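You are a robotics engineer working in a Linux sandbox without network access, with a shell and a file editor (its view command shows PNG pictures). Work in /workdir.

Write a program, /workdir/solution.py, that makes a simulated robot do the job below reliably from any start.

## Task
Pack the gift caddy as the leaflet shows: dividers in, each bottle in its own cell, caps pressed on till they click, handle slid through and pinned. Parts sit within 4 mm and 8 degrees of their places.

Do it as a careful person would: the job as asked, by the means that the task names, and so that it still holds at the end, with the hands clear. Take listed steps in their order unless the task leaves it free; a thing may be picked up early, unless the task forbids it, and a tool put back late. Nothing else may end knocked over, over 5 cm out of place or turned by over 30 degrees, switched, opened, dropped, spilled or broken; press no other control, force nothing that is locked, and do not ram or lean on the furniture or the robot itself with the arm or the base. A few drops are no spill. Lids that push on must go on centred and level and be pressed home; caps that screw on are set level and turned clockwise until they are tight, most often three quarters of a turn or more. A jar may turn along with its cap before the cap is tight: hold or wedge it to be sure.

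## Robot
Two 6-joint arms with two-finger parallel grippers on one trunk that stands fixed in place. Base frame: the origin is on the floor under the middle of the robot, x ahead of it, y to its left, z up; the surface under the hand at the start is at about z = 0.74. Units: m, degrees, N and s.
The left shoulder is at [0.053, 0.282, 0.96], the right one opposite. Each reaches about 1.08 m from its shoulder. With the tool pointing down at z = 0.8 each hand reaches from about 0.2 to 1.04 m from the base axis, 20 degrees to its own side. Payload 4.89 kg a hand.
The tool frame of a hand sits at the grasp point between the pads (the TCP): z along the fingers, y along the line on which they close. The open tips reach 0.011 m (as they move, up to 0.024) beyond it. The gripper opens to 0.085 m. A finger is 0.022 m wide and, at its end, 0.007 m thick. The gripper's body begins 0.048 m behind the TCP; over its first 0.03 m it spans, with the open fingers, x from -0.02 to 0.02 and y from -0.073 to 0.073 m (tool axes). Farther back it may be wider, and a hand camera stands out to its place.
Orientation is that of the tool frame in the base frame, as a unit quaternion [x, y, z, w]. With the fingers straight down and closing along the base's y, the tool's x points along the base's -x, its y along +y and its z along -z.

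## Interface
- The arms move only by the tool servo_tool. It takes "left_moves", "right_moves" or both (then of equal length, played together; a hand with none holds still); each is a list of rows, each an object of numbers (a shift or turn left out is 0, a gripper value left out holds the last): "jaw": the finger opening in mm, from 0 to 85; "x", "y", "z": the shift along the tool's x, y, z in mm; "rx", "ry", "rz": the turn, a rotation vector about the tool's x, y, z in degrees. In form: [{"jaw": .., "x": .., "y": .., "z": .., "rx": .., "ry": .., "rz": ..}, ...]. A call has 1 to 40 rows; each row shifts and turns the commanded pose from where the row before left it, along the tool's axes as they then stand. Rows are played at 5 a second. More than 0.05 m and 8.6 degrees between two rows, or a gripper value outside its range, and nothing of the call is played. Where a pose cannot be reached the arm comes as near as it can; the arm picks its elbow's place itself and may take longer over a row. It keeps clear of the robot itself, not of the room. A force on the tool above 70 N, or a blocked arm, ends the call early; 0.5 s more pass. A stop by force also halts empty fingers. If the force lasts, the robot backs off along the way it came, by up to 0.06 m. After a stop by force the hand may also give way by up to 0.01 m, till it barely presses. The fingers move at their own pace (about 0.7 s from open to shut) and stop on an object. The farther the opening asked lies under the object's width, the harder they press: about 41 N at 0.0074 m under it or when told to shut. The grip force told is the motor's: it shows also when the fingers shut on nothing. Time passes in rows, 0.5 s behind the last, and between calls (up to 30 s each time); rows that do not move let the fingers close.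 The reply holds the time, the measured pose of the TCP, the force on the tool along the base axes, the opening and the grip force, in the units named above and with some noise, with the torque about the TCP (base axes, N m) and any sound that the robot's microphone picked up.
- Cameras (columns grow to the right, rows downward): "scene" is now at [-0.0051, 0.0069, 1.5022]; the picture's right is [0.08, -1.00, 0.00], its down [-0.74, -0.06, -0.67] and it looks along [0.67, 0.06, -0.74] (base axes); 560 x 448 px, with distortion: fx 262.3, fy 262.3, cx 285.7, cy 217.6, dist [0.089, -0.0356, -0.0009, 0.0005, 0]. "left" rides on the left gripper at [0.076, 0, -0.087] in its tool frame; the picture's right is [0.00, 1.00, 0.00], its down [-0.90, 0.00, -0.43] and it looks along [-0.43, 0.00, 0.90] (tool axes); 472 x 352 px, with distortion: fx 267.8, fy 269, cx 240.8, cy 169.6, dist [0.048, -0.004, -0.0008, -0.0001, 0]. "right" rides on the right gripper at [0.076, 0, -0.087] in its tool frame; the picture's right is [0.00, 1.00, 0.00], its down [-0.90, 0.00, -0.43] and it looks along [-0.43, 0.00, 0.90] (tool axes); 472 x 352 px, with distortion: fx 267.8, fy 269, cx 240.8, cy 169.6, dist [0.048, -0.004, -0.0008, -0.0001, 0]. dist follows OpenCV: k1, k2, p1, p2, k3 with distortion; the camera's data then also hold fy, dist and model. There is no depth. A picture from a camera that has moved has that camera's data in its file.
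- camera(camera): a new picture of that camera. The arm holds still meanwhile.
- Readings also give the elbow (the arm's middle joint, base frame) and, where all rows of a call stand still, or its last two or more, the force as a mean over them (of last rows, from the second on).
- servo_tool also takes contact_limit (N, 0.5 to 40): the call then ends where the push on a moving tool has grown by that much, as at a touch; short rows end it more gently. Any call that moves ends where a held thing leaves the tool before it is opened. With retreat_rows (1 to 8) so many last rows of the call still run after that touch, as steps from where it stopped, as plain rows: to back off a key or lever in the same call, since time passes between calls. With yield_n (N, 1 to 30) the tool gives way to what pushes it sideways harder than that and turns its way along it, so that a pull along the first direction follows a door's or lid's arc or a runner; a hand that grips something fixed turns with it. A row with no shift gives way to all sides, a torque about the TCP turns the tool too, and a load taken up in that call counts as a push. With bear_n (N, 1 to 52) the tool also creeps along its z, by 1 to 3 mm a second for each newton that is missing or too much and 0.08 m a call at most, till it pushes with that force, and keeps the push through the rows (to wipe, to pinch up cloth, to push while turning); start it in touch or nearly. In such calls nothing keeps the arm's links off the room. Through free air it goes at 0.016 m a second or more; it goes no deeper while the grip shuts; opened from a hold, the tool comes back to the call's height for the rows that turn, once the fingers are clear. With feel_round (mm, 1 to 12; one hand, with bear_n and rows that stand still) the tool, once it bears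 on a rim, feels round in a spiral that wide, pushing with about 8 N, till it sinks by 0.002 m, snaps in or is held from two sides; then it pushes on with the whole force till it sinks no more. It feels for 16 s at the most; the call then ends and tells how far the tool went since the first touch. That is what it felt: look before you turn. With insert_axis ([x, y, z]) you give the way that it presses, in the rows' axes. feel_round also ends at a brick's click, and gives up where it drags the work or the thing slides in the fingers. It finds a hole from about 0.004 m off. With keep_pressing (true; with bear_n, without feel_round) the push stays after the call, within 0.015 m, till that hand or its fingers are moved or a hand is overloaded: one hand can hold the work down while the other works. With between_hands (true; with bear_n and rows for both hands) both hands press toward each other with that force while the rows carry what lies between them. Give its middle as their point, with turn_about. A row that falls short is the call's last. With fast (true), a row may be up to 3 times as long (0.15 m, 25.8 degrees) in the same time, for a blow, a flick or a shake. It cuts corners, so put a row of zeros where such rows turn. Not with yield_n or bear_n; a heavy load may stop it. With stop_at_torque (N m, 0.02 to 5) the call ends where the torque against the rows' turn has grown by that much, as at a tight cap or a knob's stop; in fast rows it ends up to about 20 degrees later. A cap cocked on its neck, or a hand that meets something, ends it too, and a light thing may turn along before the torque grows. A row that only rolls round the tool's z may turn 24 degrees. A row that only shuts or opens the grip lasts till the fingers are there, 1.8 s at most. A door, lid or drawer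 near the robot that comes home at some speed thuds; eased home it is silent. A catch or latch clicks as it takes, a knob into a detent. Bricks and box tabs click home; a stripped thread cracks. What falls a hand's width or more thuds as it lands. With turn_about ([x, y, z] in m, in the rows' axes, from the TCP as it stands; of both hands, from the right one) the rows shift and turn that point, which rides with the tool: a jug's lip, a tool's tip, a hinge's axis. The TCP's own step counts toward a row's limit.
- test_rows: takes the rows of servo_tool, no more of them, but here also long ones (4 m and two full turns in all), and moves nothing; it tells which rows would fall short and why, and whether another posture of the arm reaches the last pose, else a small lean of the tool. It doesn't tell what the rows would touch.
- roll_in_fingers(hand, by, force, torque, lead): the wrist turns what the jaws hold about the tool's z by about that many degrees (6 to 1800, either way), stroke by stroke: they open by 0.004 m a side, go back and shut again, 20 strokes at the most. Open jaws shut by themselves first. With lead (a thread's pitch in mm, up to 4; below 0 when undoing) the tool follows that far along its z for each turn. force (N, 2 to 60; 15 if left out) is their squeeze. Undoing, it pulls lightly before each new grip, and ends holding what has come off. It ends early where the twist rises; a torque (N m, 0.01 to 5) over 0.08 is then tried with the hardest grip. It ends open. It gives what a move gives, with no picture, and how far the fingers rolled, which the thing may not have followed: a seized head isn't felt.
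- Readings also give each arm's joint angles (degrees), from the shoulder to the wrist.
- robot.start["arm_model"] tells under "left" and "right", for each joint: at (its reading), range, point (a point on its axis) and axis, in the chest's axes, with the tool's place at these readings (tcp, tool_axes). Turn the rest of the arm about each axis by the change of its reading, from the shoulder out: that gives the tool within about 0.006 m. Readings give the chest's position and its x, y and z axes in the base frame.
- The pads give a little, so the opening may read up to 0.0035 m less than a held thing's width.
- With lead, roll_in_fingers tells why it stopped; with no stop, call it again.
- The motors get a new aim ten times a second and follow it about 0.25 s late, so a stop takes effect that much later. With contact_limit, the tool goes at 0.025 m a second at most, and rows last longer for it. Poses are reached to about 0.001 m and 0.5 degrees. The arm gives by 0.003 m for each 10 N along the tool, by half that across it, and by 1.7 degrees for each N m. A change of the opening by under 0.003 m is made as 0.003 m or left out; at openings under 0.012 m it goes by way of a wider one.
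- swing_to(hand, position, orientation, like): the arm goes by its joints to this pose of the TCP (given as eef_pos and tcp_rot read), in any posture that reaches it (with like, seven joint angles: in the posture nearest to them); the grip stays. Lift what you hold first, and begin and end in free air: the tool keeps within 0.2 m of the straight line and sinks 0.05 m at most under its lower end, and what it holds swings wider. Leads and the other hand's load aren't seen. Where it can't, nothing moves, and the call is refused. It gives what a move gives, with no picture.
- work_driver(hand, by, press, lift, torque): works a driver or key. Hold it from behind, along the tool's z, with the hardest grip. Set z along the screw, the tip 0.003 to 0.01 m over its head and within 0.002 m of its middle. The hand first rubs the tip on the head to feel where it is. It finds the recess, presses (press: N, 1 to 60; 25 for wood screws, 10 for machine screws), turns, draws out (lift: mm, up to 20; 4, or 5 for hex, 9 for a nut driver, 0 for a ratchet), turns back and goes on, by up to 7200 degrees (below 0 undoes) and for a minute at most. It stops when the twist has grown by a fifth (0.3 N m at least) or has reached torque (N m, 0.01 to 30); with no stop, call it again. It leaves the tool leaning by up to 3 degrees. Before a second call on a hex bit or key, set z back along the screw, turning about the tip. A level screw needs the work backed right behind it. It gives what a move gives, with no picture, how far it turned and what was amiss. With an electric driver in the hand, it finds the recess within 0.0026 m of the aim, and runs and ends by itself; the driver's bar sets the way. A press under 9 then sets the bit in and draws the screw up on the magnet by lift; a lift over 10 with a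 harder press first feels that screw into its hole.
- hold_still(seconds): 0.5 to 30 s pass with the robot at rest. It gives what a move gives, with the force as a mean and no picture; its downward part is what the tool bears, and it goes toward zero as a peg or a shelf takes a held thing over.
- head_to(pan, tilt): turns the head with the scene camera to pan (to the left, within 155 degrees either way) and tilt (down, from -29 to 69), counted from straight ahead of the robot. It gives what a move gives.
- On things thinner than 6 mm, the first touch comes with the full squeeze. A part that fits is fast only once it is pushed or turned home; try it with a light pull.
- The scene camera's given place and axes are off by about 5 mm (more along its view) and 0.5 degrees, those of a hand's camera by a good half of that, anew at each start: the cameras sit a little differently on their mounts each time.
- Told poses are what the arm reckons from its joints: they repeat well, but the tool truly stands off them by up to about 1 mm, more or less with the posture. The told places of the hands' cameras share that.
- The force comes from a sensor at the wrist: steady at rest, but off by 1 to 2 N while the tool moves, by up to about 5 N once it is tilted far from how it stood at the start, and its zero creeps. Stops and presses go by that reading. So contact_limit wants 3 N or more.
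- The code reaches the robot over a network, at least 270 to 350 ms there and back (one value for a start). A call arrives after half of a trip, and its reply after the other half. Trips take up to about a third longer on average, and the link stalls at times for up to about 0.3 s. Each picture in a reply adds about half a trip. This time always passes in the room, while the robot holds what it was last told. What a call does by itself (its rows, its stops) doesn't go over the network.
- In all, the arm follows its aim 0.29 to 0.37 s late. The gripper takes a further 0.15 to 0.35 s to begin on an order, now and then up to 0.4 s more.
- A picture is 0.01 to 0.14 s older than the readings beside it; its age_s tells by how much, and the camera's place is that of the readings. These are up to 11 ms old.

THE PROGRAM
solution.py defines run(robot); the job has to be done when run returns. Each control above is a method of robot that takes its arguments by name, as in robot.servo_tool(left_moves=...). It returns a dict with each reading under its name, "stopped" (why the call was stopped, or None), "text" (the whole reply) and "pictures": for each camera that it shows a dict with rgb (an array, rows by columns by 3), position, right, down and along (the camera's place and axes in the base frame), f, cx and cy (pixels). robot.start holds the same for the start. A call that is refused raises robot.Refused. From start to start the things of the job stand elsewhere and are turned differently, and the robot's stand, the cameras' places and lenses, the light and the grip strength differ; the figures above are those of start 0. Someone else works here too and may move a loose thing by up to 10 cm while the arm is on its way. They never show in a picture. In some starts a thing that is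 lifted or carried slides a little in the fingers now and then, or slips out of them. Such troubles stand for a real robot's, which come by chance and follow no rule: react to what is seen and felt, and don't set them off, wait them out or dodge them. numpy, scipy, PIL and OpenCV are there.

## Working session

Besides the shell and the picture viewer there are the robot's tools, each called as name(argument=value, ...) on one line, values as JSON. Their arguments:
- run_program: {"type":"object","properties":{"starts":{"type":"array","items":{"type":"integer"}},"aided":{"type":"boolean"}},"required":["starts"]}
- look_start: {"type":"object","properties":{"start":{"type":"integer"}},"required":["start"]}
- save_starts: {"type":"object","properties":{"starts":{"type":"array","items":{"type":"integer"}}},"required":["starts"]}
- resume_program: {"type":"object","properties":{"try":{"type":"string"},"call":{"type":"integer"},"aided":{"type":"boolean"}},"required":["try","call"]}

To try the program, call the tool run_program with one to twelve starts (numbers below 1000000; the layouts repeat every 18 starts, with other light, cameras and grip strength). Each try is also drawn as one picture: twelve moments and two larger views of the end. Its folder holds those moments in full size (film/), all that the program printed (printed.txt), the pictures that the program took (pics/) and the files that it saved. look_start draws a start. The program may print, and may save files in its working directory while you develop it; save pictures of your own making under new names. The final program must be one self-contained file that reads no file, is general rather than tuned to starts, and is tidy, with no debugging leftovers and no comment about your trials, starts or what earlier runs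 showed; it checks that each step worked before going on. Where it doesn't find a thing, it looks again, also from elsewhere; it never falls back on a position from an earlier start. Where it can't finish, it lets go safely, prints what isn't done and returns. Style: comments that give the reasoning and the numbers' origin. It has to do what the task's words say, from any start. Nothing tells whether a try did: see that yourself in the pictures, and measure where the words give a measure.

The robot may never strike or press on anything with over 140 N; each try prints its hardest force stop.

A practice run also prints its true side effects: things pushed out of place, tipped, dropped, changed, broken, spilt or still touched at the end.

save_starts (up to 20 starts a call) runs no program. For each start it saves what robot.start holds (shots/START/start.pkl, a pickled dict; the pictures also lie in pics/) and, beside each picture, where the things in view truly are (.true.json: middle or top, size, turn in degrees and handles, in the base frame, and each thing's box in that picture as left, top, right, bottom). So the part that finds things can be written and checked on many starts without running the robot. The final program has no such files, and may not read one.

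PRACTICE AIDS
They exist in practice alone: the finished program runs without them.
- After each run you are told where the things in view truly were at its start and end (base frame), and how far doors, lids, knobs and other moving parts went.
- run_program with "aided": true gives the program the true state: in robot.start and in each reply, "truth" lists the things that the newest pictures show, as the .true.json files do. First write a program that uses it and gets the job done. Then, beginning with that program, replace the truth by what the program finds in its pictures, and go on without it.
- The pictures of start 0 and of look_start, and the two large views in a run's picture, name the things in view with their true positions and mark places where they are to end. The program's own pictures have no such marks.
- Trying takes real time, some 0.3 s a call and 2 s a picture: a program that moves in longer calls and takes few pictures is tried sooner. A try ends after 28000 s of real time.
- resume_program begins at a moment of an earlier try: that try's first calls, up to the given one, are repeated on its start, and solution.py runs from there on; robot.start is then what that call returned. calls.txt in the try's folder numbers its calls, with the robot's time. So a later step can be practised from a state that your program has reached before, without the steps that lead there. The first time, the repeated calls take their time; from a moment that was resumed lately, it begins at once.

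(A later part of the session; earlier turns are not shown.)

```bash
cd /workdir && cat src/40_survey.py src/50_hands.py src/55_parts.py
```

```text
# ---------------------------------------------------------------------------
# Finding the things on the table
# ---------------------------------------------------------------------------

def nearest_views(views, pose, count):
    return sorted(views, key=lambda view: np.linalg.norm(view.eye - pose[:3, 3]))[:count]


class Survey:
    """What stands on the table, carved out of several views.

    A spot is empty if the bare table is seen through it from somewhere.  What no
    view carves away is solid, or was not seen.
    """

    CELL = 3.0
    CORNER = np.array([330.0, -540.0])  # the mapped patch covers what the hands can reach
    SIZE = (280, 430)
    LEVELS = (3.0, 9.0, 45.0, 82.0, 110.0, 160.0)  # foot, small parts, label, shoulder, neck, gable

    def __init__(self, views):
        self.views = views
        self.spots = self.CORNER + self.CELL * np.moveaxis(np.indices(self.SIZE), 0, -1)
        self.solid = {}
        # Glints and the rims of the blue label have the table's colour too, but in
        # thin streaks.  They are wiped out, or they would bore through the bottles.
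        bares = [cv2.erode(cv2.morphologyEx(view.table * view.clear, cv2.MORPH_OPEN, np.ones((5, 5))),
                           np.ones((2, 2))) for view in views]
        for level in self.LEVELS:
            points = np.dstack([self.spots, np.full(self.SIZE, TABLE + level)])
            empty = np.zeros(self.SIZE, np.float32)
            for view, bare in zip(views, bares):
                pixels = view.project(points)
                empty += sample(bare, pixels + 0.5) * view.covers(pixels)
            self.solid[level] = ramp(empty, min(1.6, 0.4 * len(views)), 0.3).astype(np.float32)

    def best_views(self, pose, others):
        """The five nearest views in which nothing hides this place."""
        return nearest_views([view for view in self.views if view.sees(pose[None, :3, 3], others)[0]], pose, 5)

    @classmethod
    def cells(cls, points):
        return np.rint((points[..., :2] - cls.CORNER) / cls.CELL).astype(np.int32)

    @classmethod
    def footprint(cls, shape, pose, margin=0.0):
        """The cells under a shape, and within `margin` of them."""
        outline = cv2.convexHull(cls.cells(place(pose, shape.corners))[:, ::-1].copy())
        mask = cv2.fillConvexPoly(np.zeros(cls.SIZE, np.uint8), outline, 1)
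        return cv2.dilate(mask, np.ones((3, 3)), iterations=round(margin / cls.CELL)) > 0

    def known(self, taken, margin):
        """The cells under the things that are known, and within `margin` of them."""
        return np.any([np.zeros(self.SIZE, bool)] + [self.footprint(*body, margin) for body in taken], axis=0)

    def top(self, taken):
        """The cells that are table top: seen bare, or under or just behind a known thing."""
        bare = (self.solid[self.LEVELS[0]] < 0.5) | self.known(taken, 9.0)
        return ndimage.binary_fill_holes(ndimage.binary_opening(bare, iterations=3))

    def candidates(self, shape, rest, yaws, taken, small):
        """(score, place) for a shape lying as `rest`, the likeliest first: solid inside, empty round it."""
        corners = place(rest, shape.corners)
        half = int(np.hypot(*corners[:, :2].T).max() / self.CELL) + 6
        patch = self.CELL * (np.moveaxis(np.indices((2 * half + 1,) * 2), 0, -1) - half)
        # A known thing, with the shade at its foot, counts neither for nor against.
        unknown, masks = ~self.known(taken, 9.0), []
        for level in self.LEVELS:
            points = np.dstack([patch, np.full(patch.shape[:2], level)]).reshape(-1, 3)
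            distance = shape.distance(place(inverse(rest), points)).reshape(patch.shape[:2])
            inside = ndimage.binary_fill_holes(distance < 0.0)
            if inside.any():
                ring = ~inside & (distance > 3.0) & (distance < 12.0)
                masks.append((self.solid[level] * unknown, np.float32(inside / inside.sum() - ring / ring.sum())))
        best, best_yaw = np.full(self.SIZE, -1.0), np.zeros(self.SIZE)
        for yaw in yaws:
            spin = cv2.getRotationMatrix2D((half, half), yaw, 1.0)
            score = np.mean([cv2.filter2D(solid, -1, cv2.warpAffine(kernel, spin, kernel.shape))
                             for solid, kernel in masks], axis=0)
            best_yaw[score > best] = yaw
            best = np.maximum(best, score)
        # The leaflet's print has edges enough to pass for any small part.
        barred = self.known(taken, 3.0) | (small & next(self.bulk(taken)))
        # Near the patch's border, the ring round a place is not all there to be judged.
        barred |= np.pad(np.zeros(np.subtract(self.SIZE, 20), bool), 10, constant_values=True)
        peaks = np.argwhere((best == ndimage.maximum_filter(best, 7)) & (best > 0.15) & ~barred)
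        return [(best[cell], on_table(*self.spots[cell], best_yaw[cell]))
                for cell in sorted(map(tuple, peaks), key=lambda cell: -best[cell])]

    def bulk(self, taken):
        """Level by level, the cells of the large things at the back of the table: leaflet, carton, board."""
        solid = (self.solid[self.LEVELS[0]] > 0.5) & (self.spots[..., 0] > 750.0) & ~self.known(taken, 12.0)
        # What stays unseen behind a bottle is narrower than 70 mm.
        disc = cv2.getStructuringElement(cv2.MORPH_ELLIPSE, (23, 23))
        for level in self.LEVELS[1:]:
            solid = cv2.morphologyEx(np.uint8(solid & (self.solid[level] > 0.5)), cv2.MORPH_OPEN, disc) > 0
            yield solid

    def backdrop(self, taken):
        """Points on those large things."""
        points, below = [np.zeros((0, 3))], 0.0
        for solid, top in zip(self.bulk(taken), self.LEVELS[2:] + (310.0,)):
            rim = self.spots[solid & ~ndimage.binary_erosion(solid, border_value=1)][::3]
            points += [np.c_[rim, np.full(len(rim), TABLE + z)] for z in np.arange(below, top, 12.0)]
            below = top
        return np.concatenate(points)


# ---------------------------------------------------------------------------
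# The hands
# ---------------------------------------------------------------------------

class Arm:
    """One arm with its hand and camera."""

    STRIDE = 60.0  # mm a row through free air

    def __init__(self, robot, name):
        self.robot, self.name = robot, name
        self.side = 1.0 if name == "left" else -1.0
        self.kinematics = Kinematics(robot.start, name)
        self.load = None  # the part in the fingers
        self.grip = None  # how it was taken
        self.clicked = False
        self.told_mount = self.mount = self.gains = None
        self.read(robot.start)

    def read(self, reply):
        self.pose = shift(*np.multiply(reply[self.name + "_eef_pos"], 1000.0))
        self.pose[:3, :3] = Rotation.from_quat(reply[self.name + "_tcp_rot"]).as_matrix()
        self.joints = np.array(reply[self.name + "_joint angles"])[self.kinematics.used]
        self.width = reply[self.name + "_grip_width"] * 1000.0
        self.force = np.array(reply[self.name + "_wrist_force"])
        self.clicked |= any(sound in str(reply.get("heard")) for sound in ("snap", "click"))

    @property
    def hold(self):
        """The load's pose in the tool frame."""
        return self.load.local

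    def check_load(self):
        if self.load and self.width < 0.5 * self.grip.width:
            part, self.load = self.load, None
            part.put(None, None)
            raise Failed(f"the {part.name} slipped out of the fingers")

    def play(self, poses, jaw=None, **options):
        """Run through these poses; tells why the call was stopped, or None.

        The rows count from the measured pose, so errors do not add up.
        """
        rows = rows_through(self.pose, poses)
        if jaw is not None:
            rows[0]["jaw"] = float(np.clip(jaw, 0.0, 85.0))
        for first in range(0, len(rows), 40):
            reply = self.robot.servo_tool(**{self.name + "_moves": rows[first:first + 40]}, **options)
            self.read(reply)
            note("   stop", self.name, reply["stopped"][:75], self.force) if reply["stopped"] else 0  #dev
            self.check_load()
            if reply["stopped"]:
                return reply["stopped"]
            if "out of reach" in reply["text"] and gap(self.pose, poses[:first + 40][-1])[0] > 5.0:
                raise Failed(f"the {self.name} arm fell short")
        return None

    def move(self, *goals, jaw=None):
        """Go straight from goal to goal, where nothing should be in the way."""
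        legs = [line(a, b, 40.0) for a, b in zip((self.pose,) + goals, goals)]
        self.follow(legs, jaw)

    def follow(self, legs, jaw=None):
        # A row at rest after each leg keeps the arm from cutting the corner.
        stopped = self.play([pose for leg in legs for pose in leg + leg[-1:]], jaw, fast=True)
        if stopped:
            raise Failed(f"the {self.name} hand was stopped: {stopped}")

    def feel(self, goals, limit, step=5.0):
        """Go slowly through these goals; tells whether the push grew by `limit` on the way."""
        legs = [line(a, b, step) for a, b in zip([self.pose] + goals, goals)]
        return bool(self.play([pose for leg in legs for pose in leg], contact_limit=limit))

    def set_jaw(self, jaw):
        self.play([self.pose], jaw)

    def snap(self):
        return self.robot.camera(camera=self.name)["pictures"][self.name]

    def calibrate(self, shots):
        """Learn the camera's mount and colours from (tool pose, picture) pairs, jaws open."""
        pictures = [picture for _, picture in shots]
        self.told_mount = mean_pose([inverse(pose) @ told_pose(picture) for pose, picture in shots])
        self.mount = find_mount(pictures, self.told_mount)
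        self.gains = white_balance([View(picture, told_pose(picture)) for picture in pictures])

    def view(self, picture):
        # The picture tells the tool's attitude with more digits than the readings.
        tool = told_pose(picture) @ inverse(self.told_mount)
        return tool, View(picture, tool @ self.mount, self.gains, [(finger_shape(self.jaw), tool)])

    def look(self):
        self.pose, view = self.view(self.snap())
        return view

    @property
    def jaw(self):
        return min(max(round(self.width), 0), 85)


# ---------------------------------------------------------------------------
# The parts, how they are held and where the leaflet puts them
# ---------------------------------------------------------------------------

class Grip:
    """A way to hold a part that is `width` across, with `point` lying `bite` behind the fingertips."""

    def __init__(self, point, width, bite, yaw=0.0, lean=0.0):
        self.width = width
        self.pose = shift(*point) @ pointing_down(yaw, lean) @ shift(z=bite - reach_of_tips(width))


@dataclasses.dataclass(eq=False)
class Kind:
    shape: Shape
    twins: list            # turns that leave it looking the same
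    rest: np.ndarray       # how it is set down on the table
    grips: list = ()       # those with which it can be packed, the best first
    spare: list = ()       # those for moving it about
    lying: np.ndarray = None  # how it lies when it has fallen on its side
    raising: list = ()     # the grips with which it can then be stood up
    way: list = ()         # its poses, seen from the seat, from above the gables to just short of touching
    entry: list = ()       # and on from there, to where it is let go
    beyond: float = 2.5    # how much farther the hand aims, to be sure of the end
    enough: float = 4.0    # if it sticks this near to the seat, it is in
    play: float = 8.0      # how much wider the jaws open to let go
    push: float = 8.0      # N at which a push on the way in is given up
    watched: bool = False  # its own hand's camera sees it end-on, so the other must help
    crown: tuple = None    # where a fingertip may press it home
    shows: float = 0.6     # the least share of its edges that a picture of it shows

    @property
    def inward(self):
        """The direction in which it goes home, in its own frame."""
        return unit((self.entry[-1] - self.entry[-2])[:3, 3])

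    def has_heading(self, pose):
        """Whether a turn on the table would show: on a round thing that stands, it does not."""
        return self.twins is not ALL_ROUND or bool(abs(pose[2, 2]) < 0.9)


def heights(*levels):
    return [shift(z=level) for level in levels]


def corner_first(x, z, tilt):
    """A short divider whose foremost lower corner lies so far from its place."""
    return shift(44.0 + x, 0.0, z) @ turn(y=tilt) @ shift(x=-44.0)


def cap_grip(lean):
    """The pads, with their round corners, reach to 2.5 mm above the cap's rim."""
    angle = math.radians(abs(lean))
    return Grip((0, 0, 14), 25, 3.5 + (8.0 - 7.5 * math.sin(angle)) / math.cos(angle), 0, lean)


HALF_TURNS = [np.eye(4), turn(z=180.0)]
ALL_ROUND = [turn(z=yaw) for yaw in range(0, 360, 15)]
LEANS = (0, 8, -8, 16, -16, 25, -25, 35, -35)
ACROSS = (90, -90, 115, -115)

# The caddy is carried by the top of a gable.
CADDY_KIND = Kind(CADDY, [np.eye(4)], np.eye(4), play=16.0, spare=[
    Grip((end * 73.0, 0, GABLE_TOP), 10, 24, yaw, lean)
    for lean in (0, 15, -15, 30) for end in (-1, 1) for yaw in (-90, 90)])
RACK_KIND = Kind(RACK, HALF_TURNS, np.eye(4))

# The hand is wider than the room between the gables.  These grips come from a search
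# for the most clearance in the shapes above: the long divider is held near one end, so
# that the camera passes over the gable, and the short ones with the hand leaning out
# over the wall, where the gables are narrow.  Held firmly, they cannot be taken right
# down, and slide the last 10 mm in their grooves.
# The long divider has only 1 mm to spare between the gables; turned by 20 degrees, it has 4.
LONG_KIND = Kind(LONG_DIVIDER, HALF_TURNS, np.eye(4), [Grip((43, 0, 40), 4, 11, 180, 14)],
                 way=[shift(z=z) @ turn(z=20) for z in (172, 85, 58)] + heights(54),
                 entry=heights(42, 15, 10), beyond=0.0, enough=20.0, play=6.0, watched=True,
                 crown=(43, 0, DIVIDER_HEIGHT), shows=0.45)
# A short one has half a millimetre between the walls: one corner goes in first and finds its wall.
SHORT_KIND = Kind(SHORT_DIVIDER, HALF_TURNS, np.eye(4), [Grip((-23, 0, 40), 4, 9, 180, 43)],
                  way=[corner_first(-3, z, 10) for z in (172, 80, 57)],
                  entry=[corner_first(*step) for step in (
                      (-3, 45, 10), (0.8, 44, 10), (1, 42, 3), (0.6, 38, 0), (0.6, 15, 0), (0.6, 10, 0))],
                  beyond=0.0, enough=20.0, play=6.0, watched=True, crown=(-23, 0, DIVIDER_HEIGHT))
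# A bottle or a cap that has fallen on its side is stood up with the hand leaning 45 degrees
# toward its top.  From straight above it can only be moved as it lies.
NECK_GRIPS = [Grip((0, 0, 114), 18, 11, 0, lean) for lean in LEANS]
BOTTLE_KIND = Kind(BOTTLE, ALL_ROUND, np.eye(4), NECK_GRIPS,
                   NECK_GRIPS + [Grip((0, 0, z), width, 11, 0, lean)
                                 for z, width in ((48, 40), (25, 40), (110, 18)) for lean in ACROSS],
                   shift(-48, 0, 20) @ turn(y=90), [Grip((0, 0, 58), 40, 12, 0, lean) for lean in (45, -45)],
                   way=heights(180, 110, 105, 57), entry=heights(41, 5, 0), enough=12.0, shows=0.5)
# A cap is stood up with the camera facing its top, to see that this is not its hollow.  One that
# has fallen on its head is first laid on its side, with the hand leaning toward its foot.
# To go on, it is first held 25 mm to the far side, where it does not hide the bottle's mouth.
# It comes to rest 3 mm short of its click; caught on the mouth, it would be 15 mm short.
CAP_GRIPS = [cap_grip(lean) for lean in LEANS]
CAP_KIND = Kind(CAP, ALL_ROUND, np.eye(4), CAP_GRIPS,
                CAP_GRIPS + [Grip((0, 0, 10), 25, 7, 0, lean) for lean in ACROSS]
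                + [Grip((0, 0, 7), 25, 6, 0, lean) for lean in (135, -135)],
                shift(-10, 0, 12.5) @ turn(y=90), [Grip((0, 0, 13), 25, 6, 0, 45)],
                way=[shift(25, 0, 64)] + heights(62, 24), entry=heights(12, 5, 0), enough=8.0, play=6.0,
                crown=(0, 0, CAP_HEIGHT))
# Leaning back a little, the camera sees along the handle to the caddy.  In both gables and
# the hand at once the handle may bind; with 5 mm of its tip in the far one, it can be let go
# and pushed on.  The full caddy (13 N) would tip at 7 N.
HANDLE_KIND = Kind(HANDLE, [np.eye(4), turn(x=180.0)], shift(z=8),
                   [Grip((-91, 0, 0), 32, 3, 0, lean) for lean in (-15, -25, -5)],
                   [Grip((x, 0, 0), 16, 3.5, yaw, lean)
                    for lean in (0, 20, -20) for x in (-10, -50, 30) for yaw in (0, 180)],
                   way=[shift(-200, 0, 35), shift(x=-195), shift(x=-183)],
                   entry=[shift(x=x) for x in (-167, -5, 0)],
                   enough=27.0, push=5.0, watched=True, crown=(-100, 0, 0))
# Leaning 45 degrees, the hand takes the pin lying and sets it upright.  With the pads on the
# whole length of its head it cannot swing; held farther back, it can go in from over the gable.
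# Close beside something, it can still be taken by its ends.  Its brass flanks mirror the table.
PIN_KIND = Kind(PIN, [turn(x=roll) for roll in range(0, 360, 15)], shift(z=9),
                [Grip((x, 0, 0), 18, 1, 180, 45) for x in (-13, -19)],
                [Grip((-19, 0, 0), 18, 4, yaw, lean) for lean in (0, 20, -20) for yaw in (0, 180)]
                + [Grip((0, 0, 0), 52, 5, yaw) for yaw in (-90, 90)],
                way=[shift(x=x) for x in (-50, -35, -27)], entry=[shift(x=x) for x in (-11, -5, 0)],
                watched=True, crown=(-26, 0, 0), shows=0.5)


@dataclasses.dataclass(eq=False)
class Part:
    name: str
    kind: Kind
    base: "Part" = None       # the part that takes it
    seat: np.ndarray = None   # its place in that part's frame
    holder: object = None     # the hand or the part that carries it now; None is the table
    local: np.ndarray = None  # its pose in the holder's frame; None while it is not found
    tried: bool = False       # it has been taken up to be packed
    done: bool = False

    @property
    def pose(self):
        if self.holder is None or self.local is None:
            return self.local
        return None if self.holder.pose is None else self.holder.pose @ self.local

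    @pose.setter
    def pose(self, pose):
        self.local = pose if self.holder is None or pose is None else inverse(self.holder.pose) @ pose

    def put(self, holder, pose):
        self.holder = holder
        self.pose = pose

    def rides_on(self, other):
        return self is other or isinstance(self.holder, Part) and self.holder.rides_on(other)

    @property
    def body(self):
        return self.kind.shape, self.pose

    @property
    def short_by(self):
        """How far it has still to go to its seat."""
        return (inverse(self.pose) @ self.base.pose @ self.seat)[:3, 3] @ self.kind.inward

    def way_in(self, seat):
        """Its poses on the way in and through the entry."""
        way = [seat @ offset for offset in self.kind.way + self.kind.entry]
        if self.kind is BOTTLE_KIND:
            # The end cells leave 2 mm to the gables, so their bottles come in 7 mm from them.
            way[:2] = [shift(x=-0.15 * seat[0, 3]) @ pose for pose in way[:2]]
        return [self.base.pose @ pose for pose in way]


# The bottles' cells as the leaflet shows them, back row first, and the hue of each label
# as label_votes measures it.
CELLS = {"blue": (-46.0, 23.2), "green": (0.0, 23.2), "white": (46.0, 23.2),
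         "purple": (-46.0, -23.2), "red": (0.0, -23.2), "yellow": (46.0, -23.2)}
HUES = {"blue": -132.0, "green": 168.0, "purple": -70.0, "red": 32.0, "yellow": 86.0}


def surface_colours(pose, points, normals, views, others, grazing=0.3):
    """The colours at these points of a thing, wherever a view faces them more than grazing."""
    points, normals = place(pose, points), normals @ pose[:3, :3].T
    colours = [np.zeros((0, 3))]
    for view in views:
        facing = points[(unit(view.eye - points) * normals).sum(1) > grazing]
        facing = facing[view.sees(facing, others)]
        if len(facing):
            colours.append(sample(view.colour, view.project(facing)))
    return np.concatenate(colours)


def label_votes(pose, views, others):
    """For each of CELLS, the share of a bottle's label that speaks for this colour."""
    points = np.array(lathe(*[(20, z) for z in range(18, 66, 6)], sides=36))
    red, green, blue = np.log(surface_colours(pose, points, unit(points * (1, 1, 0)), views, others) + 10.0).T
    # A glaring picture makes a colour paler, but leaves its hue.  Tinted white stays under 0.2.
    chroma = (red - green) / math.sqrt(2.0) + 1j * (red + green - 2.0 * blue) / math.sqrt(6.0)
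    hues, count = np.angle(chroma[np.abs(chroma) > 0.2], deg=True), len(chroma) + 20.0
    # Up to half of any label is a white panel.
    white = (len(chroma) - len(hues)) / count - 0.55
    return [np.sum(np.abs(wrap(hues - HUES[name])) < 22.0) / count if name in HUES else white for name in CELLS]


def stands_dark(shape, pose, views, green, others=()):
    """Whether a divider, darker than `green`, stands here; by its edges alone, an empty slot would pass."""
    end = shape.corners[:, 0].max() - 4.0
    points = np.array(box(np.linspace(-end, end, 24), (-2, 2), range(28, 43, 3)))
    colours = surface_colours(pose, points, unit(points * (0, 1, 0)), views, others, 0.12)
    # An empty slot darkens up to 0.6 of the points, a short divider 0.75 of the long one's.
    return np.sum(colours[:, 1] < green) > 0.85 * len(colours)


def wrong_way_round(pose, view):
    """Whether a close picture shows a cap's hollow at the top of this pose, or none at its foot."""
    for end, side in ((0.0, -1), (CAP_HEIGHT, 1)):
        inner, rim = (surface_colours(pose, np.array(lathe((radius, end))), np.tile((0, 0, side), (48, 1)), [view], ())
                      for radius in (7.0, 10.8))
        if min(len(inner), len(rim)) > 30:
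            note("   cap end", side, np.median(inner[:, 1]), np.median(rim[:, 1]))  #dev
            return (np.median(inner[:, 1]) < 0.8 * np.median(rim[:, 1])) == (side > 0)
    return False


def label_in_front(pose, views, others):
    """Whether the caddy's red label is on the -y side of this pose (None: not seen)."""
    votes = []
    for side in (-1.0, 1.0):
        points = np.array(box(range(-42, 43, 4), (side * 50.5,), range(15, 47, 4)))
        colours = surface_colours(pose, points, np.tile((0, side, 0), (len(points), 1)), views, others)
        if len(colours) > 40:
            # Green over red is about 0.45 on the label and 0.72 on the wood.
            votes.append((np.median(colours[:, 1] / (colours[:, 0] + 1.0)) - 0.6) * side)
    return sum(votes) > 0.0 if abs(sum(votes)) > 0.06 else None
```

```bash
cd /workdir && cat src/60_scene.py src/70_workshop.py
```

```text
# ---------------------------------------------------------------------------
# What is known about the table
# ---------------------------------------------------------------------------

class Scene:
    """The parts in the leaflet's order, where they are, and what else is in the way."""

    def __init__(self):
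        self.caddy = Part("caddy", CADDY_KIND)
        self.rack = Part("rack", RACK_KIND)
        self.dividers = [Part("long divider", LONG_KIND, self.caddy, shift(z=FLOOR))] + [
            Part("short divider", SHORT_KIND, self.caddy, shift(x, 0, FLOOR) @ turn(z=90)) for x in (-23, 23)]
        self.bottles = [Part(name + " bottle", BOTTLE_KIND, self.caddy, shift(*cell, FLOOR))
                        for name, cell in CELLS.items()]
        self.caps = [Part("cap", CAP_KIND, bottle, shift(z=BOTTLE_HEIGHT - 17.0)) for bottle in self.bottles]
        self.handle = Part("handle", HANDLE_KIND, self.caddy, shift(-1, 0, HOLE))
        self.pin = Part("pin", PIN_KIND, self.handle, shift(PIN_HOLE, 0, 12) @ turn(y=90))
        self.parts = [self.caddy, self.rack] + self.dividers + self.bottles + self.caps + [self.handle, self.pin]
        self.backdrop = np.zeros((0, 3))
        self.top = None

    def bodies(self, *ignored):
        """The (shape, pose) of each known part, but for these and what they carry."""
        return [part.body for part in self.parts
                if part.pose is not None and not any(map(part.rides_on, ignored))]

    def missing(self):
        return [part for part in self.parts if part.pose is None]

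    def obstacles(self, *ignored):
        return Obstacles(np.concatenate(
            [self.backdrop] + [place(pose, shape.skin) for shape, pose in self.bodies(*ignored)]))

    @contextlib.contextmanager
    def supposing(self, poses):
        """For planning: let these parts stand at other poses (None: gone) for a while."""
        before = [(part.holder, part.local) for part in poses]
        for part, pose in poses.items():
            part.put(None, pose)
        try:
            yield
        finally:
            for part, (holder, local) in zip(poses, before):
                part.holder, part.local = holder, local

    def room_map(self, *ignored):
        """For each cell of the table, how far it is to the nearest thing or edge."""
        free = self.top.copy()
        for shape, pose in self.bodies(*ignored):
            free[Survey.footprint(shape, pose)] = False
        return ndimage.distance_transform_edt(np.pad(free, 1))[1:-1, 1:-1] * Survey.CELL

    def free_places(self, part, rest, trouble, movable=()):
        """Poses for a part to lie as `rest`, best first: little `trouble` (in mm), much room.

        Places from which `movable` parts must first be cleared come later.
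        """
        room, cleared = self.room_map(part), self.room_map(part, *movable)
        plan = np.unique(np.round(place(rest, part.kind.shape.skin)[:, :2] / 10.0), axis=0) * 10.0
        spots = np.array(box(range(460, 881, 15), range(-330, 481, 15), (0,)))[:, :2]
        found = []
        for yaw in range(-180, 180, 15) if part.kind.has_heading(rest) else [0]:
            cells = Survey.cells(spots[:, None] + plan @ turn(z=yaw)[:2, :2].T)
            cells = tuple(np.moveaxis(np.clip(cells, 0, np.array(Survey.SIZE) - 1), -1, 0))
            crowding = 45.0 - np.minimum(room[cells], 45.0)
            costs = 8.0 * crowding.max(1) + 30.0 * crowding.mean(1)
            found += [(cost + trouble(x, y, yaw), x, y, yaw)
                      for (x, y), cost, margin in zip(spots, costs, cleared[cells].min(1)) if margin > 18.0]
        for _, x, y, yaw in sorted(found):
            yield on_table(x, y, yaw) @ rest

    def fit(self, part, views, slack, frame=None, pose=None):
        """Lay a part onto its edges, beginning at `pose` or where it is believed to be."""
        with self.supposing({part: part.pose if pose is None else pose}):
            others = [other.body for other in self.parts if other is not part and other.pose is not None]
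            fit = Fit(*part.body, views, slack, others, frame)
            show(part, fit)  #dev
        return fit

    def fit_on_table(self, part, views, slack, pose=None):
        """Fit a part that can only have slid and turned on what it stands on."""
        pose = part.pose if pose is None else pose
        # The same slack at the ends of a long part means less of a turn.
        yaw = min(np.degrees(slack / np.abs(part.kind.shape.bounds[:, :2]).max()), 12.0) * part.kind.has_heading(pose)
        return self.fit(part, views, (slack, slack, 0, 0, 0, yaw), shift(*pose[:3, 3]), pose)

    def fit_in_seat(self, part, views):
        """Fit a part in its place, where it may stand proud.

        Given much slack, a single picture lets it drift along the line of sight,
        so the farther fit has to be plainly better.
        """
        seat, reach = part.base.pose @ part.seat, (part.kind.enough / 2.0 + 2.0) * part.kind.inward
        near = self.fit(part, views, (2, 2, 2, 0, 0, 0), pose=seat)
        far = self.fit(part, views, np.r_[2.0 + np.abs(reach), 0, 0, 0], pose=seat @ shift(*-reach))
        return far if far.share > near.share + 0.2 / len(views) ** 2 else near

    def spot(self, survey, part, count=1, rest=None):
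        """Up to `count` places where such a part lies, carved out and then checked by its edges."""
        shape, found = part.kind.shape, []
        rest = part.kind.rest if rest is None else rest
        turns, small = part.kind.has_heading(rest), part.kind in (CAP_KIND, HANDLE_KIND, PIN_KIND)
        candidates = survey.candidates(shape, rest, range(0, 360, 6) if turns else [0], self.bodies(), small)
        # Carving does not tell a thing's ends apart, the short pin's heading only roughly,
        # and not whether a cap stands or lies.
        yaws = (0, 20, -20, 180, 160, 200) if part.kind is PIN_KIND else (0, 180)[:1 + turns]
        guesses = [turn(z=yaw) @ rest for yaw in yaws]
        if part.kind is CAP_KIND:
            guesses += [turn(z=yaw) @ CAP_KIND.lying for yaw in range(0, 180, 20)]
        for number, (score, pose) in enumerate(candidates[:count + 24]):
            if len(found) >= count and number >= count + 3:
                break
            views = survey.best_views(pose @ rest, self.bodies())
            fit = max((self.fit_on_table(part, views, 9.0, pose @ guess) for guess in guesses),
                      key=lambda fit: fit.share)
            note("  spot", part.name, round(score, 2), round(fit.share, 2), fit.count, fit.pose[:2, 3])  #dev
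            # Clutter finds up to 0.65 of the edges and carves poorly; the part itself finds 0.7 and more.
            worth = fit.share + score / 4.0
            if worth > 0.8 and all(apart((shape, other), (shape, fit.pose)) > 0.0 for _, other in found):
                found.append((worth, fit.pose))
        return [pose for _, pose in sorted(found, key=lambda find: -find[0])[:count]]

    def identify(self, survey):
        """Forget the parts that are no longer where they were, and search for all that are missing."""
        for part in self.parts:
            if part.holder is self.rack:
                part.put(None, None)
            elif part.holder is None and part.pose is not None:
                fit = self.fit_on_table(part, survey.best_views(part.pose, self.bodies(part)), 4.0)
                part.pose = fit.pose if fit.share > 0.6 else None
        if self.caddy.pose is None:
            for pose in self.spot(survey, self.caddy):
                front = label_in_front(pose, survey.views, self.bodies())
                if front is not None:
                    self.caddy.pose = pose if front else pose @ turn(z=180.0)
        self.read_rack(survey)
        # A part that got lost on its way in may have dropped into its place.
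        for part in self.missing():
            if part.tried and part.base.pose is not None:
                seat = part.base.pose @ part.seat
                fit = self.fit_in_seat(part, nearest_views(survey.views, seat, 8))
                # In the caddy's shade the long divider has a green value of 25, the bare wood one of 75.
                if (stands_dark(LONG_DIVIDER, seat, survey.views, 50.0, self.bodies()) if part.kind is LONG_KIND
                        else fit.share > 0.62):
                    part.put(part.base, fit.pose)
        self.find_bottles(survey, BOTTLE_KIND.rest)
        for parts in ([self.handle], self.caps, [self.pin]):
            self.find(survey, parts)
        self.find_bottles(survey, BOTTLE_KIND.lying)

    def find(self, survey, parts):
        """Search for those of these like parts that are lost."""
        lost = [part for part in parts if part.local is None]
        if lost:
            for part, pose in zip(lost, self.spot(survey, lost[0], len(lost))):
                part.pose = pose

    def read_rack(self, survey):
        """The dividers stand in the rack 35 mm apart and 6 mm up."""
        self.find(survey, [self.rack])
        if self.rack.pose is not None:
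            slots = [self.rack.pose @ shift(0, y, 6) for y in (35, 0, -35)]
            # If only one short divider is there, it is the one whose turn has not yet come.
            for divider in self.dividers[:1] + self.dividers[:0:-1]:
                for number, slot in enumerate(slots):
                    # Its dark wood has a green value of 50, the rack and the table one of 130 and more.
                    if divider.local is None and stands_dark(divider.kind.shape, slot, survey.views, 90.0):
                        divider.put(self.rack, slots.pop(number))

    def find_bottles(self, survey, rest):
        lost = [bottle for bottle in self.bottles if bottle.local is None]
        if lost:
            poses = self.spot(survey, lost[0], len(lost), rest)
            wanted = [self.bottles.index(bottle) for bottle in lost]
            votes = np.array([label_votes(pose, survey.views, self.bodies() + [
                (BOTTLE, other) for other in poses if other is not pose]) for pose in poses]).reshape(-1, 6)
            note(votes.round(2).tolist())  #dev
            # A label's own colour gets 0.3 and more, any other 0.05 at most.
            for row, column in zip(*linear_sum_assignment(-votes[:, wanted])):
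                if votes[row, wanted[column]] > 0.15:
                    lost[column].pose = poses[row]


class Obstacles:
    """Points on the things that a hand, its load and its arm must keep clear of."""

    FAR = 40.0          # larger gaps are not told apart
    ARM_RADIUS = 60.0
    GUARD = 130.0       # the robot itself stops an arm's middle line about this far from the other's
    TRUNK = 260.0       # and a wrist about this far from the trunk's axis

    def __init__(self, points):
        self.points, self.spines = points, []

    def add_arm(self, arm, pose, joints):
        """Count the other arm in, standing so."""
        links, hand = arm.kinematics.spine(joints)
        ball = self.ARM_RADIUS * unit(np.array(box(*[(-1, 0, 1)] * 3), float))
        skins = [place(pose, hand_shape(arm.jaw).skin[::3]), (links[:, None] + ball).reshape(-1, 3)]
        if arm.load:
            skins.append(place(pose @ arm.hold, arm.load.kind.shape.skin))
        self.points = np.concatenate([self.points] + skins)
        self.spines.append((links, hand))
        return self

    def gap(self, shape, pose):
        corners = place(pose, shape.bounds)
        near = self.within(corners, self.FAR)
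        local = place(inverse(pose), near)
        close = (local > shape.bounds[0] - self.FAR) & (local < shape.bounds[-1] + self.FAR)
        return shape.distance(local[close.all(1)]).min(initial=self.FAR)

    def within(self, points, reach):
        return self.points[((self.points > points.min(0) - reach) & (self.points < points.max(0) + reach)).all(1)]

    def arm_gap(self, kinematics, joints):
        links, hand = kinematics.spine(joints)
        reach = self.ARM_RADIUS + self.FAR
        gaps = [cdist(links, self.within(links, reach)).min(initial=reach) - self.ARM_RADIUS,
                links[:, 2].min() - TABLE - self.ARM_RADIUS, np.hypot(*links[-8:, :2].T).min() - self.TRUNK]
        for other_links, other_hand in self.spines:
            gaps += [cdist(np.r_[links, hand], other_links).min() - self.GUARD,
                     cdist(links, other_hand).min() - self.GUARD]
        return min(gaps)


# ---------------------------------------------------------------------------
# Getting about
# ---------------------------------------------------------------------------

class Workshop:
    """Both arms over the scene: looking round, and moving without touching anything."""

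    # Poses of the left hand (x, y, z, yaw, lean) from which, with their mirror images
    # for the right one, each spot of the table is seen from several sides.
    OUTLOOKS = ((600, 330, 1100, 0, 20), (600, 330, 1100, 90, 0), (740, 330, 1090, 90, 25),
                (830, 330, 1090, 130, 25), (780, 300, 1090, 0, -5), (700, 330, 1090, -90, 20),
                (620, 300, 1080, -70, -20))
    MIDDLE = 75.0  # y of the middle of the laid table

    def __init__(self, robot):
        self.robot = robot
        self.arms = [Arm(robot, "left"), Arm(robot, "right")]
        self.scene = Scene()
        self.setbacks = 0  # in the present step

    def move_both(self, goals):
        rows = {}
        for arm, goal in zip(self.arms, goals):
            rows[arm.name + "_moves"] = rows_through(arm.pose, line(arm.pose, goal, arm.STRIDE))
            if not arm.load:
                rows[arm.name + "_moves"][0]["jaw"] = 85.0
        count = max(map(len, rows.values())) + 1
        reply = self.robot.servo_tool(fast=True, **{
            name: moves + [{}] * (count - len(moves)) for name, moves in rows.items()})
        for arm in self.arms:
            arm.read(reply)
        for arm in self.arms:
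            arm.check_load()
        if reply["stopped"]:
            raise Failed(f"the hands were stopped: {reply['stopped']}")

    def take_views(self, ahead, outward, twist):
        """Pictures from both hands at the outlooks, which are shifted and turned by so much."""
        shots = [[(arm.pose, self.robot.start["pictures"][arm.name])] if arm.mount is None else []
                 for arm in self.arms]
        for x, y, z, yaw, lean in self.OUTLOOKS:
            self.move_both([shift(x + ahead, self.MIDDLE + arm.side * (y + outward - self.MIDDLE), z)
                            @ pointing_down(arm.side * (yaw + twist), lean) for arm in self.arms])
            for arm, taken in zip(self.arms, shots):
                taken.append((arm.pose, arm.snap()))
        self.move_both([self.parking(arm) for arm in self.arms])
        views = []
        for arm, taken in zip(self.arms, shots):
            if arm.mount is None:
                arm.calibrate(taken)
            for tool, view in (arm.view(picture) for _, picture in taken):
                if arm.load:
                    view.hands.append((arm.load.kind.shape, tool @ arm.hold))
                views.append(view)
        return views

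    def survey(self):
        """Look the table over from above everything on it, and from elsewhere while a part is missing."""
        scene, views = self.scene, []
        for offset in ((0, 0, 0), (-70, 0, -20), (-30, 70, 15)):
            views += self.take_views(*offset)
            survey = Survey(views)
            scene.identify(survey)
            scene.backdrop = survey.backdrop(scene.bodies())
            scene.top = survey.top(scene.bodies())
            note("survey: missing", [part.name for part in scene.missing()])  #dev
            if not scene.missing():
                break

    @staticmethod
    def parking(arm):
        return shift(450, arm.side * 490, 1080) @ pointing_down()

    def other(self, arm):
        return self.arms[1 - self.arms.index(arm)]

    def park(self, arm):
        if max(gap(arm.pose, self.parking(arm))) > 20.0:
            self.travel(arm, self.parking(arm))

    def make_room(self, arm):
        """Park the other arm; if this one bars its way, this one has to go first."""
        try:
            self.park(self.other(arm))
        except Failed:
            self.park(arm)
            self.park(self.other(arm))

    def comfort(self, arm, poses, jaw, obstacles):
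        """The least room, in mm, that the hand and the arm have at these poses.

        A degree of a joint's remaining range counts as one mm.
        """
        least = obstacles.FAR
        for pose in poses:
            least = min(least, obstacles.gap(hand_shape(jaw), pose))
            if least < 0.0:
                return least
            joints = arm.kinematics.posture(pose)
            least = min(least, arm.kinematics.margin(joints))
            if least < 0.0:
                return least
            least = min(least, obstacles.arm_gap(arm.kinematics, joints))
        return least

    def route(self, arm, goal, jaw=None):
        """The legs of the lowest free way up, across and down to `goal`, or None."""
        other = self.other(arm)
        obstacles = self.scene.obstacles(arm.load).add_arm(other, other.pose, other.joints)
        bodies = [(hand_shape(max(arm.jaw, round(jaw or 0))), np.eye(4))]
        if arm.load:
            bodies.append((arm.load.kind.shape, arm.hold))

        def room(pose):
            return min(obstacles.gap(shape, pose @ local) for shape, local in bodies)

        def via(pose, height):
            """Above `pose`, and nearer to the shoulder if that is out of reach."""
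            lowest = min(place(pose @ local, shape.corners)[:, 2].min() for shape, local in bodies)
            pose = raised(pose, max(TABLE + height - lowest, 0.0))
            for _ in range(8):
                joints = arm.kinematics.posture(pose)
                if joints is not None and joints[2] > 15.0:
                    break
                pose = shift(*(25.0 * unit(arm.kinematics.points[0] - pose[:3, 3])[:2])) @ pose
            return pose

        def room_along(legs):
            """Least room on the way; straight up or down, that of the end will do."""
            least, joints = obstacles.FAR, arm.joints
            for leg, allowance in zip(legs, (18.0 - room(arm.pose), 0.0, 0.0, 18.0 - room(goal))):
                for pose in leg:
                    joints = arm.kinematics.solve(pose, joints)
                    if arm.kinematics.margin(joints) < -3.0:
                        return -90.0
                    # The arm is drawn amply, so what passed in planning may pass here.
                    least = min(least, room(pose) + max(allowance, 0.0),
                                obstacles.arm_gap(arm.kinematics, joints) + 5.0)
                    if least < 0.0:
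                        return least
            return least

        # Someone may have moved a thing, so long ways pass over the caddy's height anyway.
        near = np.linalg.norm((goal - arm.pose)[:2, 3]) < 40.0
        best = (-90.0, None)
        # Detours lead round the other arm, or back from the leaflet to where a long load can turn.
        detours = (shift(), shift(y=arm.side * 200.0), shift(x=-200.0))
        for detour, height, long_way in itertools.product(detours, (0, 185, 230, 320)[not near:], (False, True)):
            stops = [arm.pose, via(arm.pose, height), via(detour @ arm.pose, height), via(goal, height), goal]
            ways = list(zip(stops, stops[1:], (False, False, long_way, False)))
            least = room_along([line(a, b, 20.0, turned) for a, b, turned in ways])
            best = max(best, (least, ways), key=lambda option: option[0])
            if least > 15.0:
                break
        note("  travel", arm.name, goal[:3, 3], "room", round(best[0]), "h", height, long_way, detour[:2, 3])  #dev
        if best[0] < 4.0:
            return None
        return [line(a, b, arm.STRIDE, turned) for a, b, turned in best[1]
                if turned or max(gap(a, b)) > 0.01] or [[goal]]

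    def travel(self, arm, goal, jaw=None):
        legs = self.route(arm, goal, jaw)
        if legs is None:
            raise Failed(f"the {arm.name} arm has no free way")
        arm.follow(legs, jaw)
```

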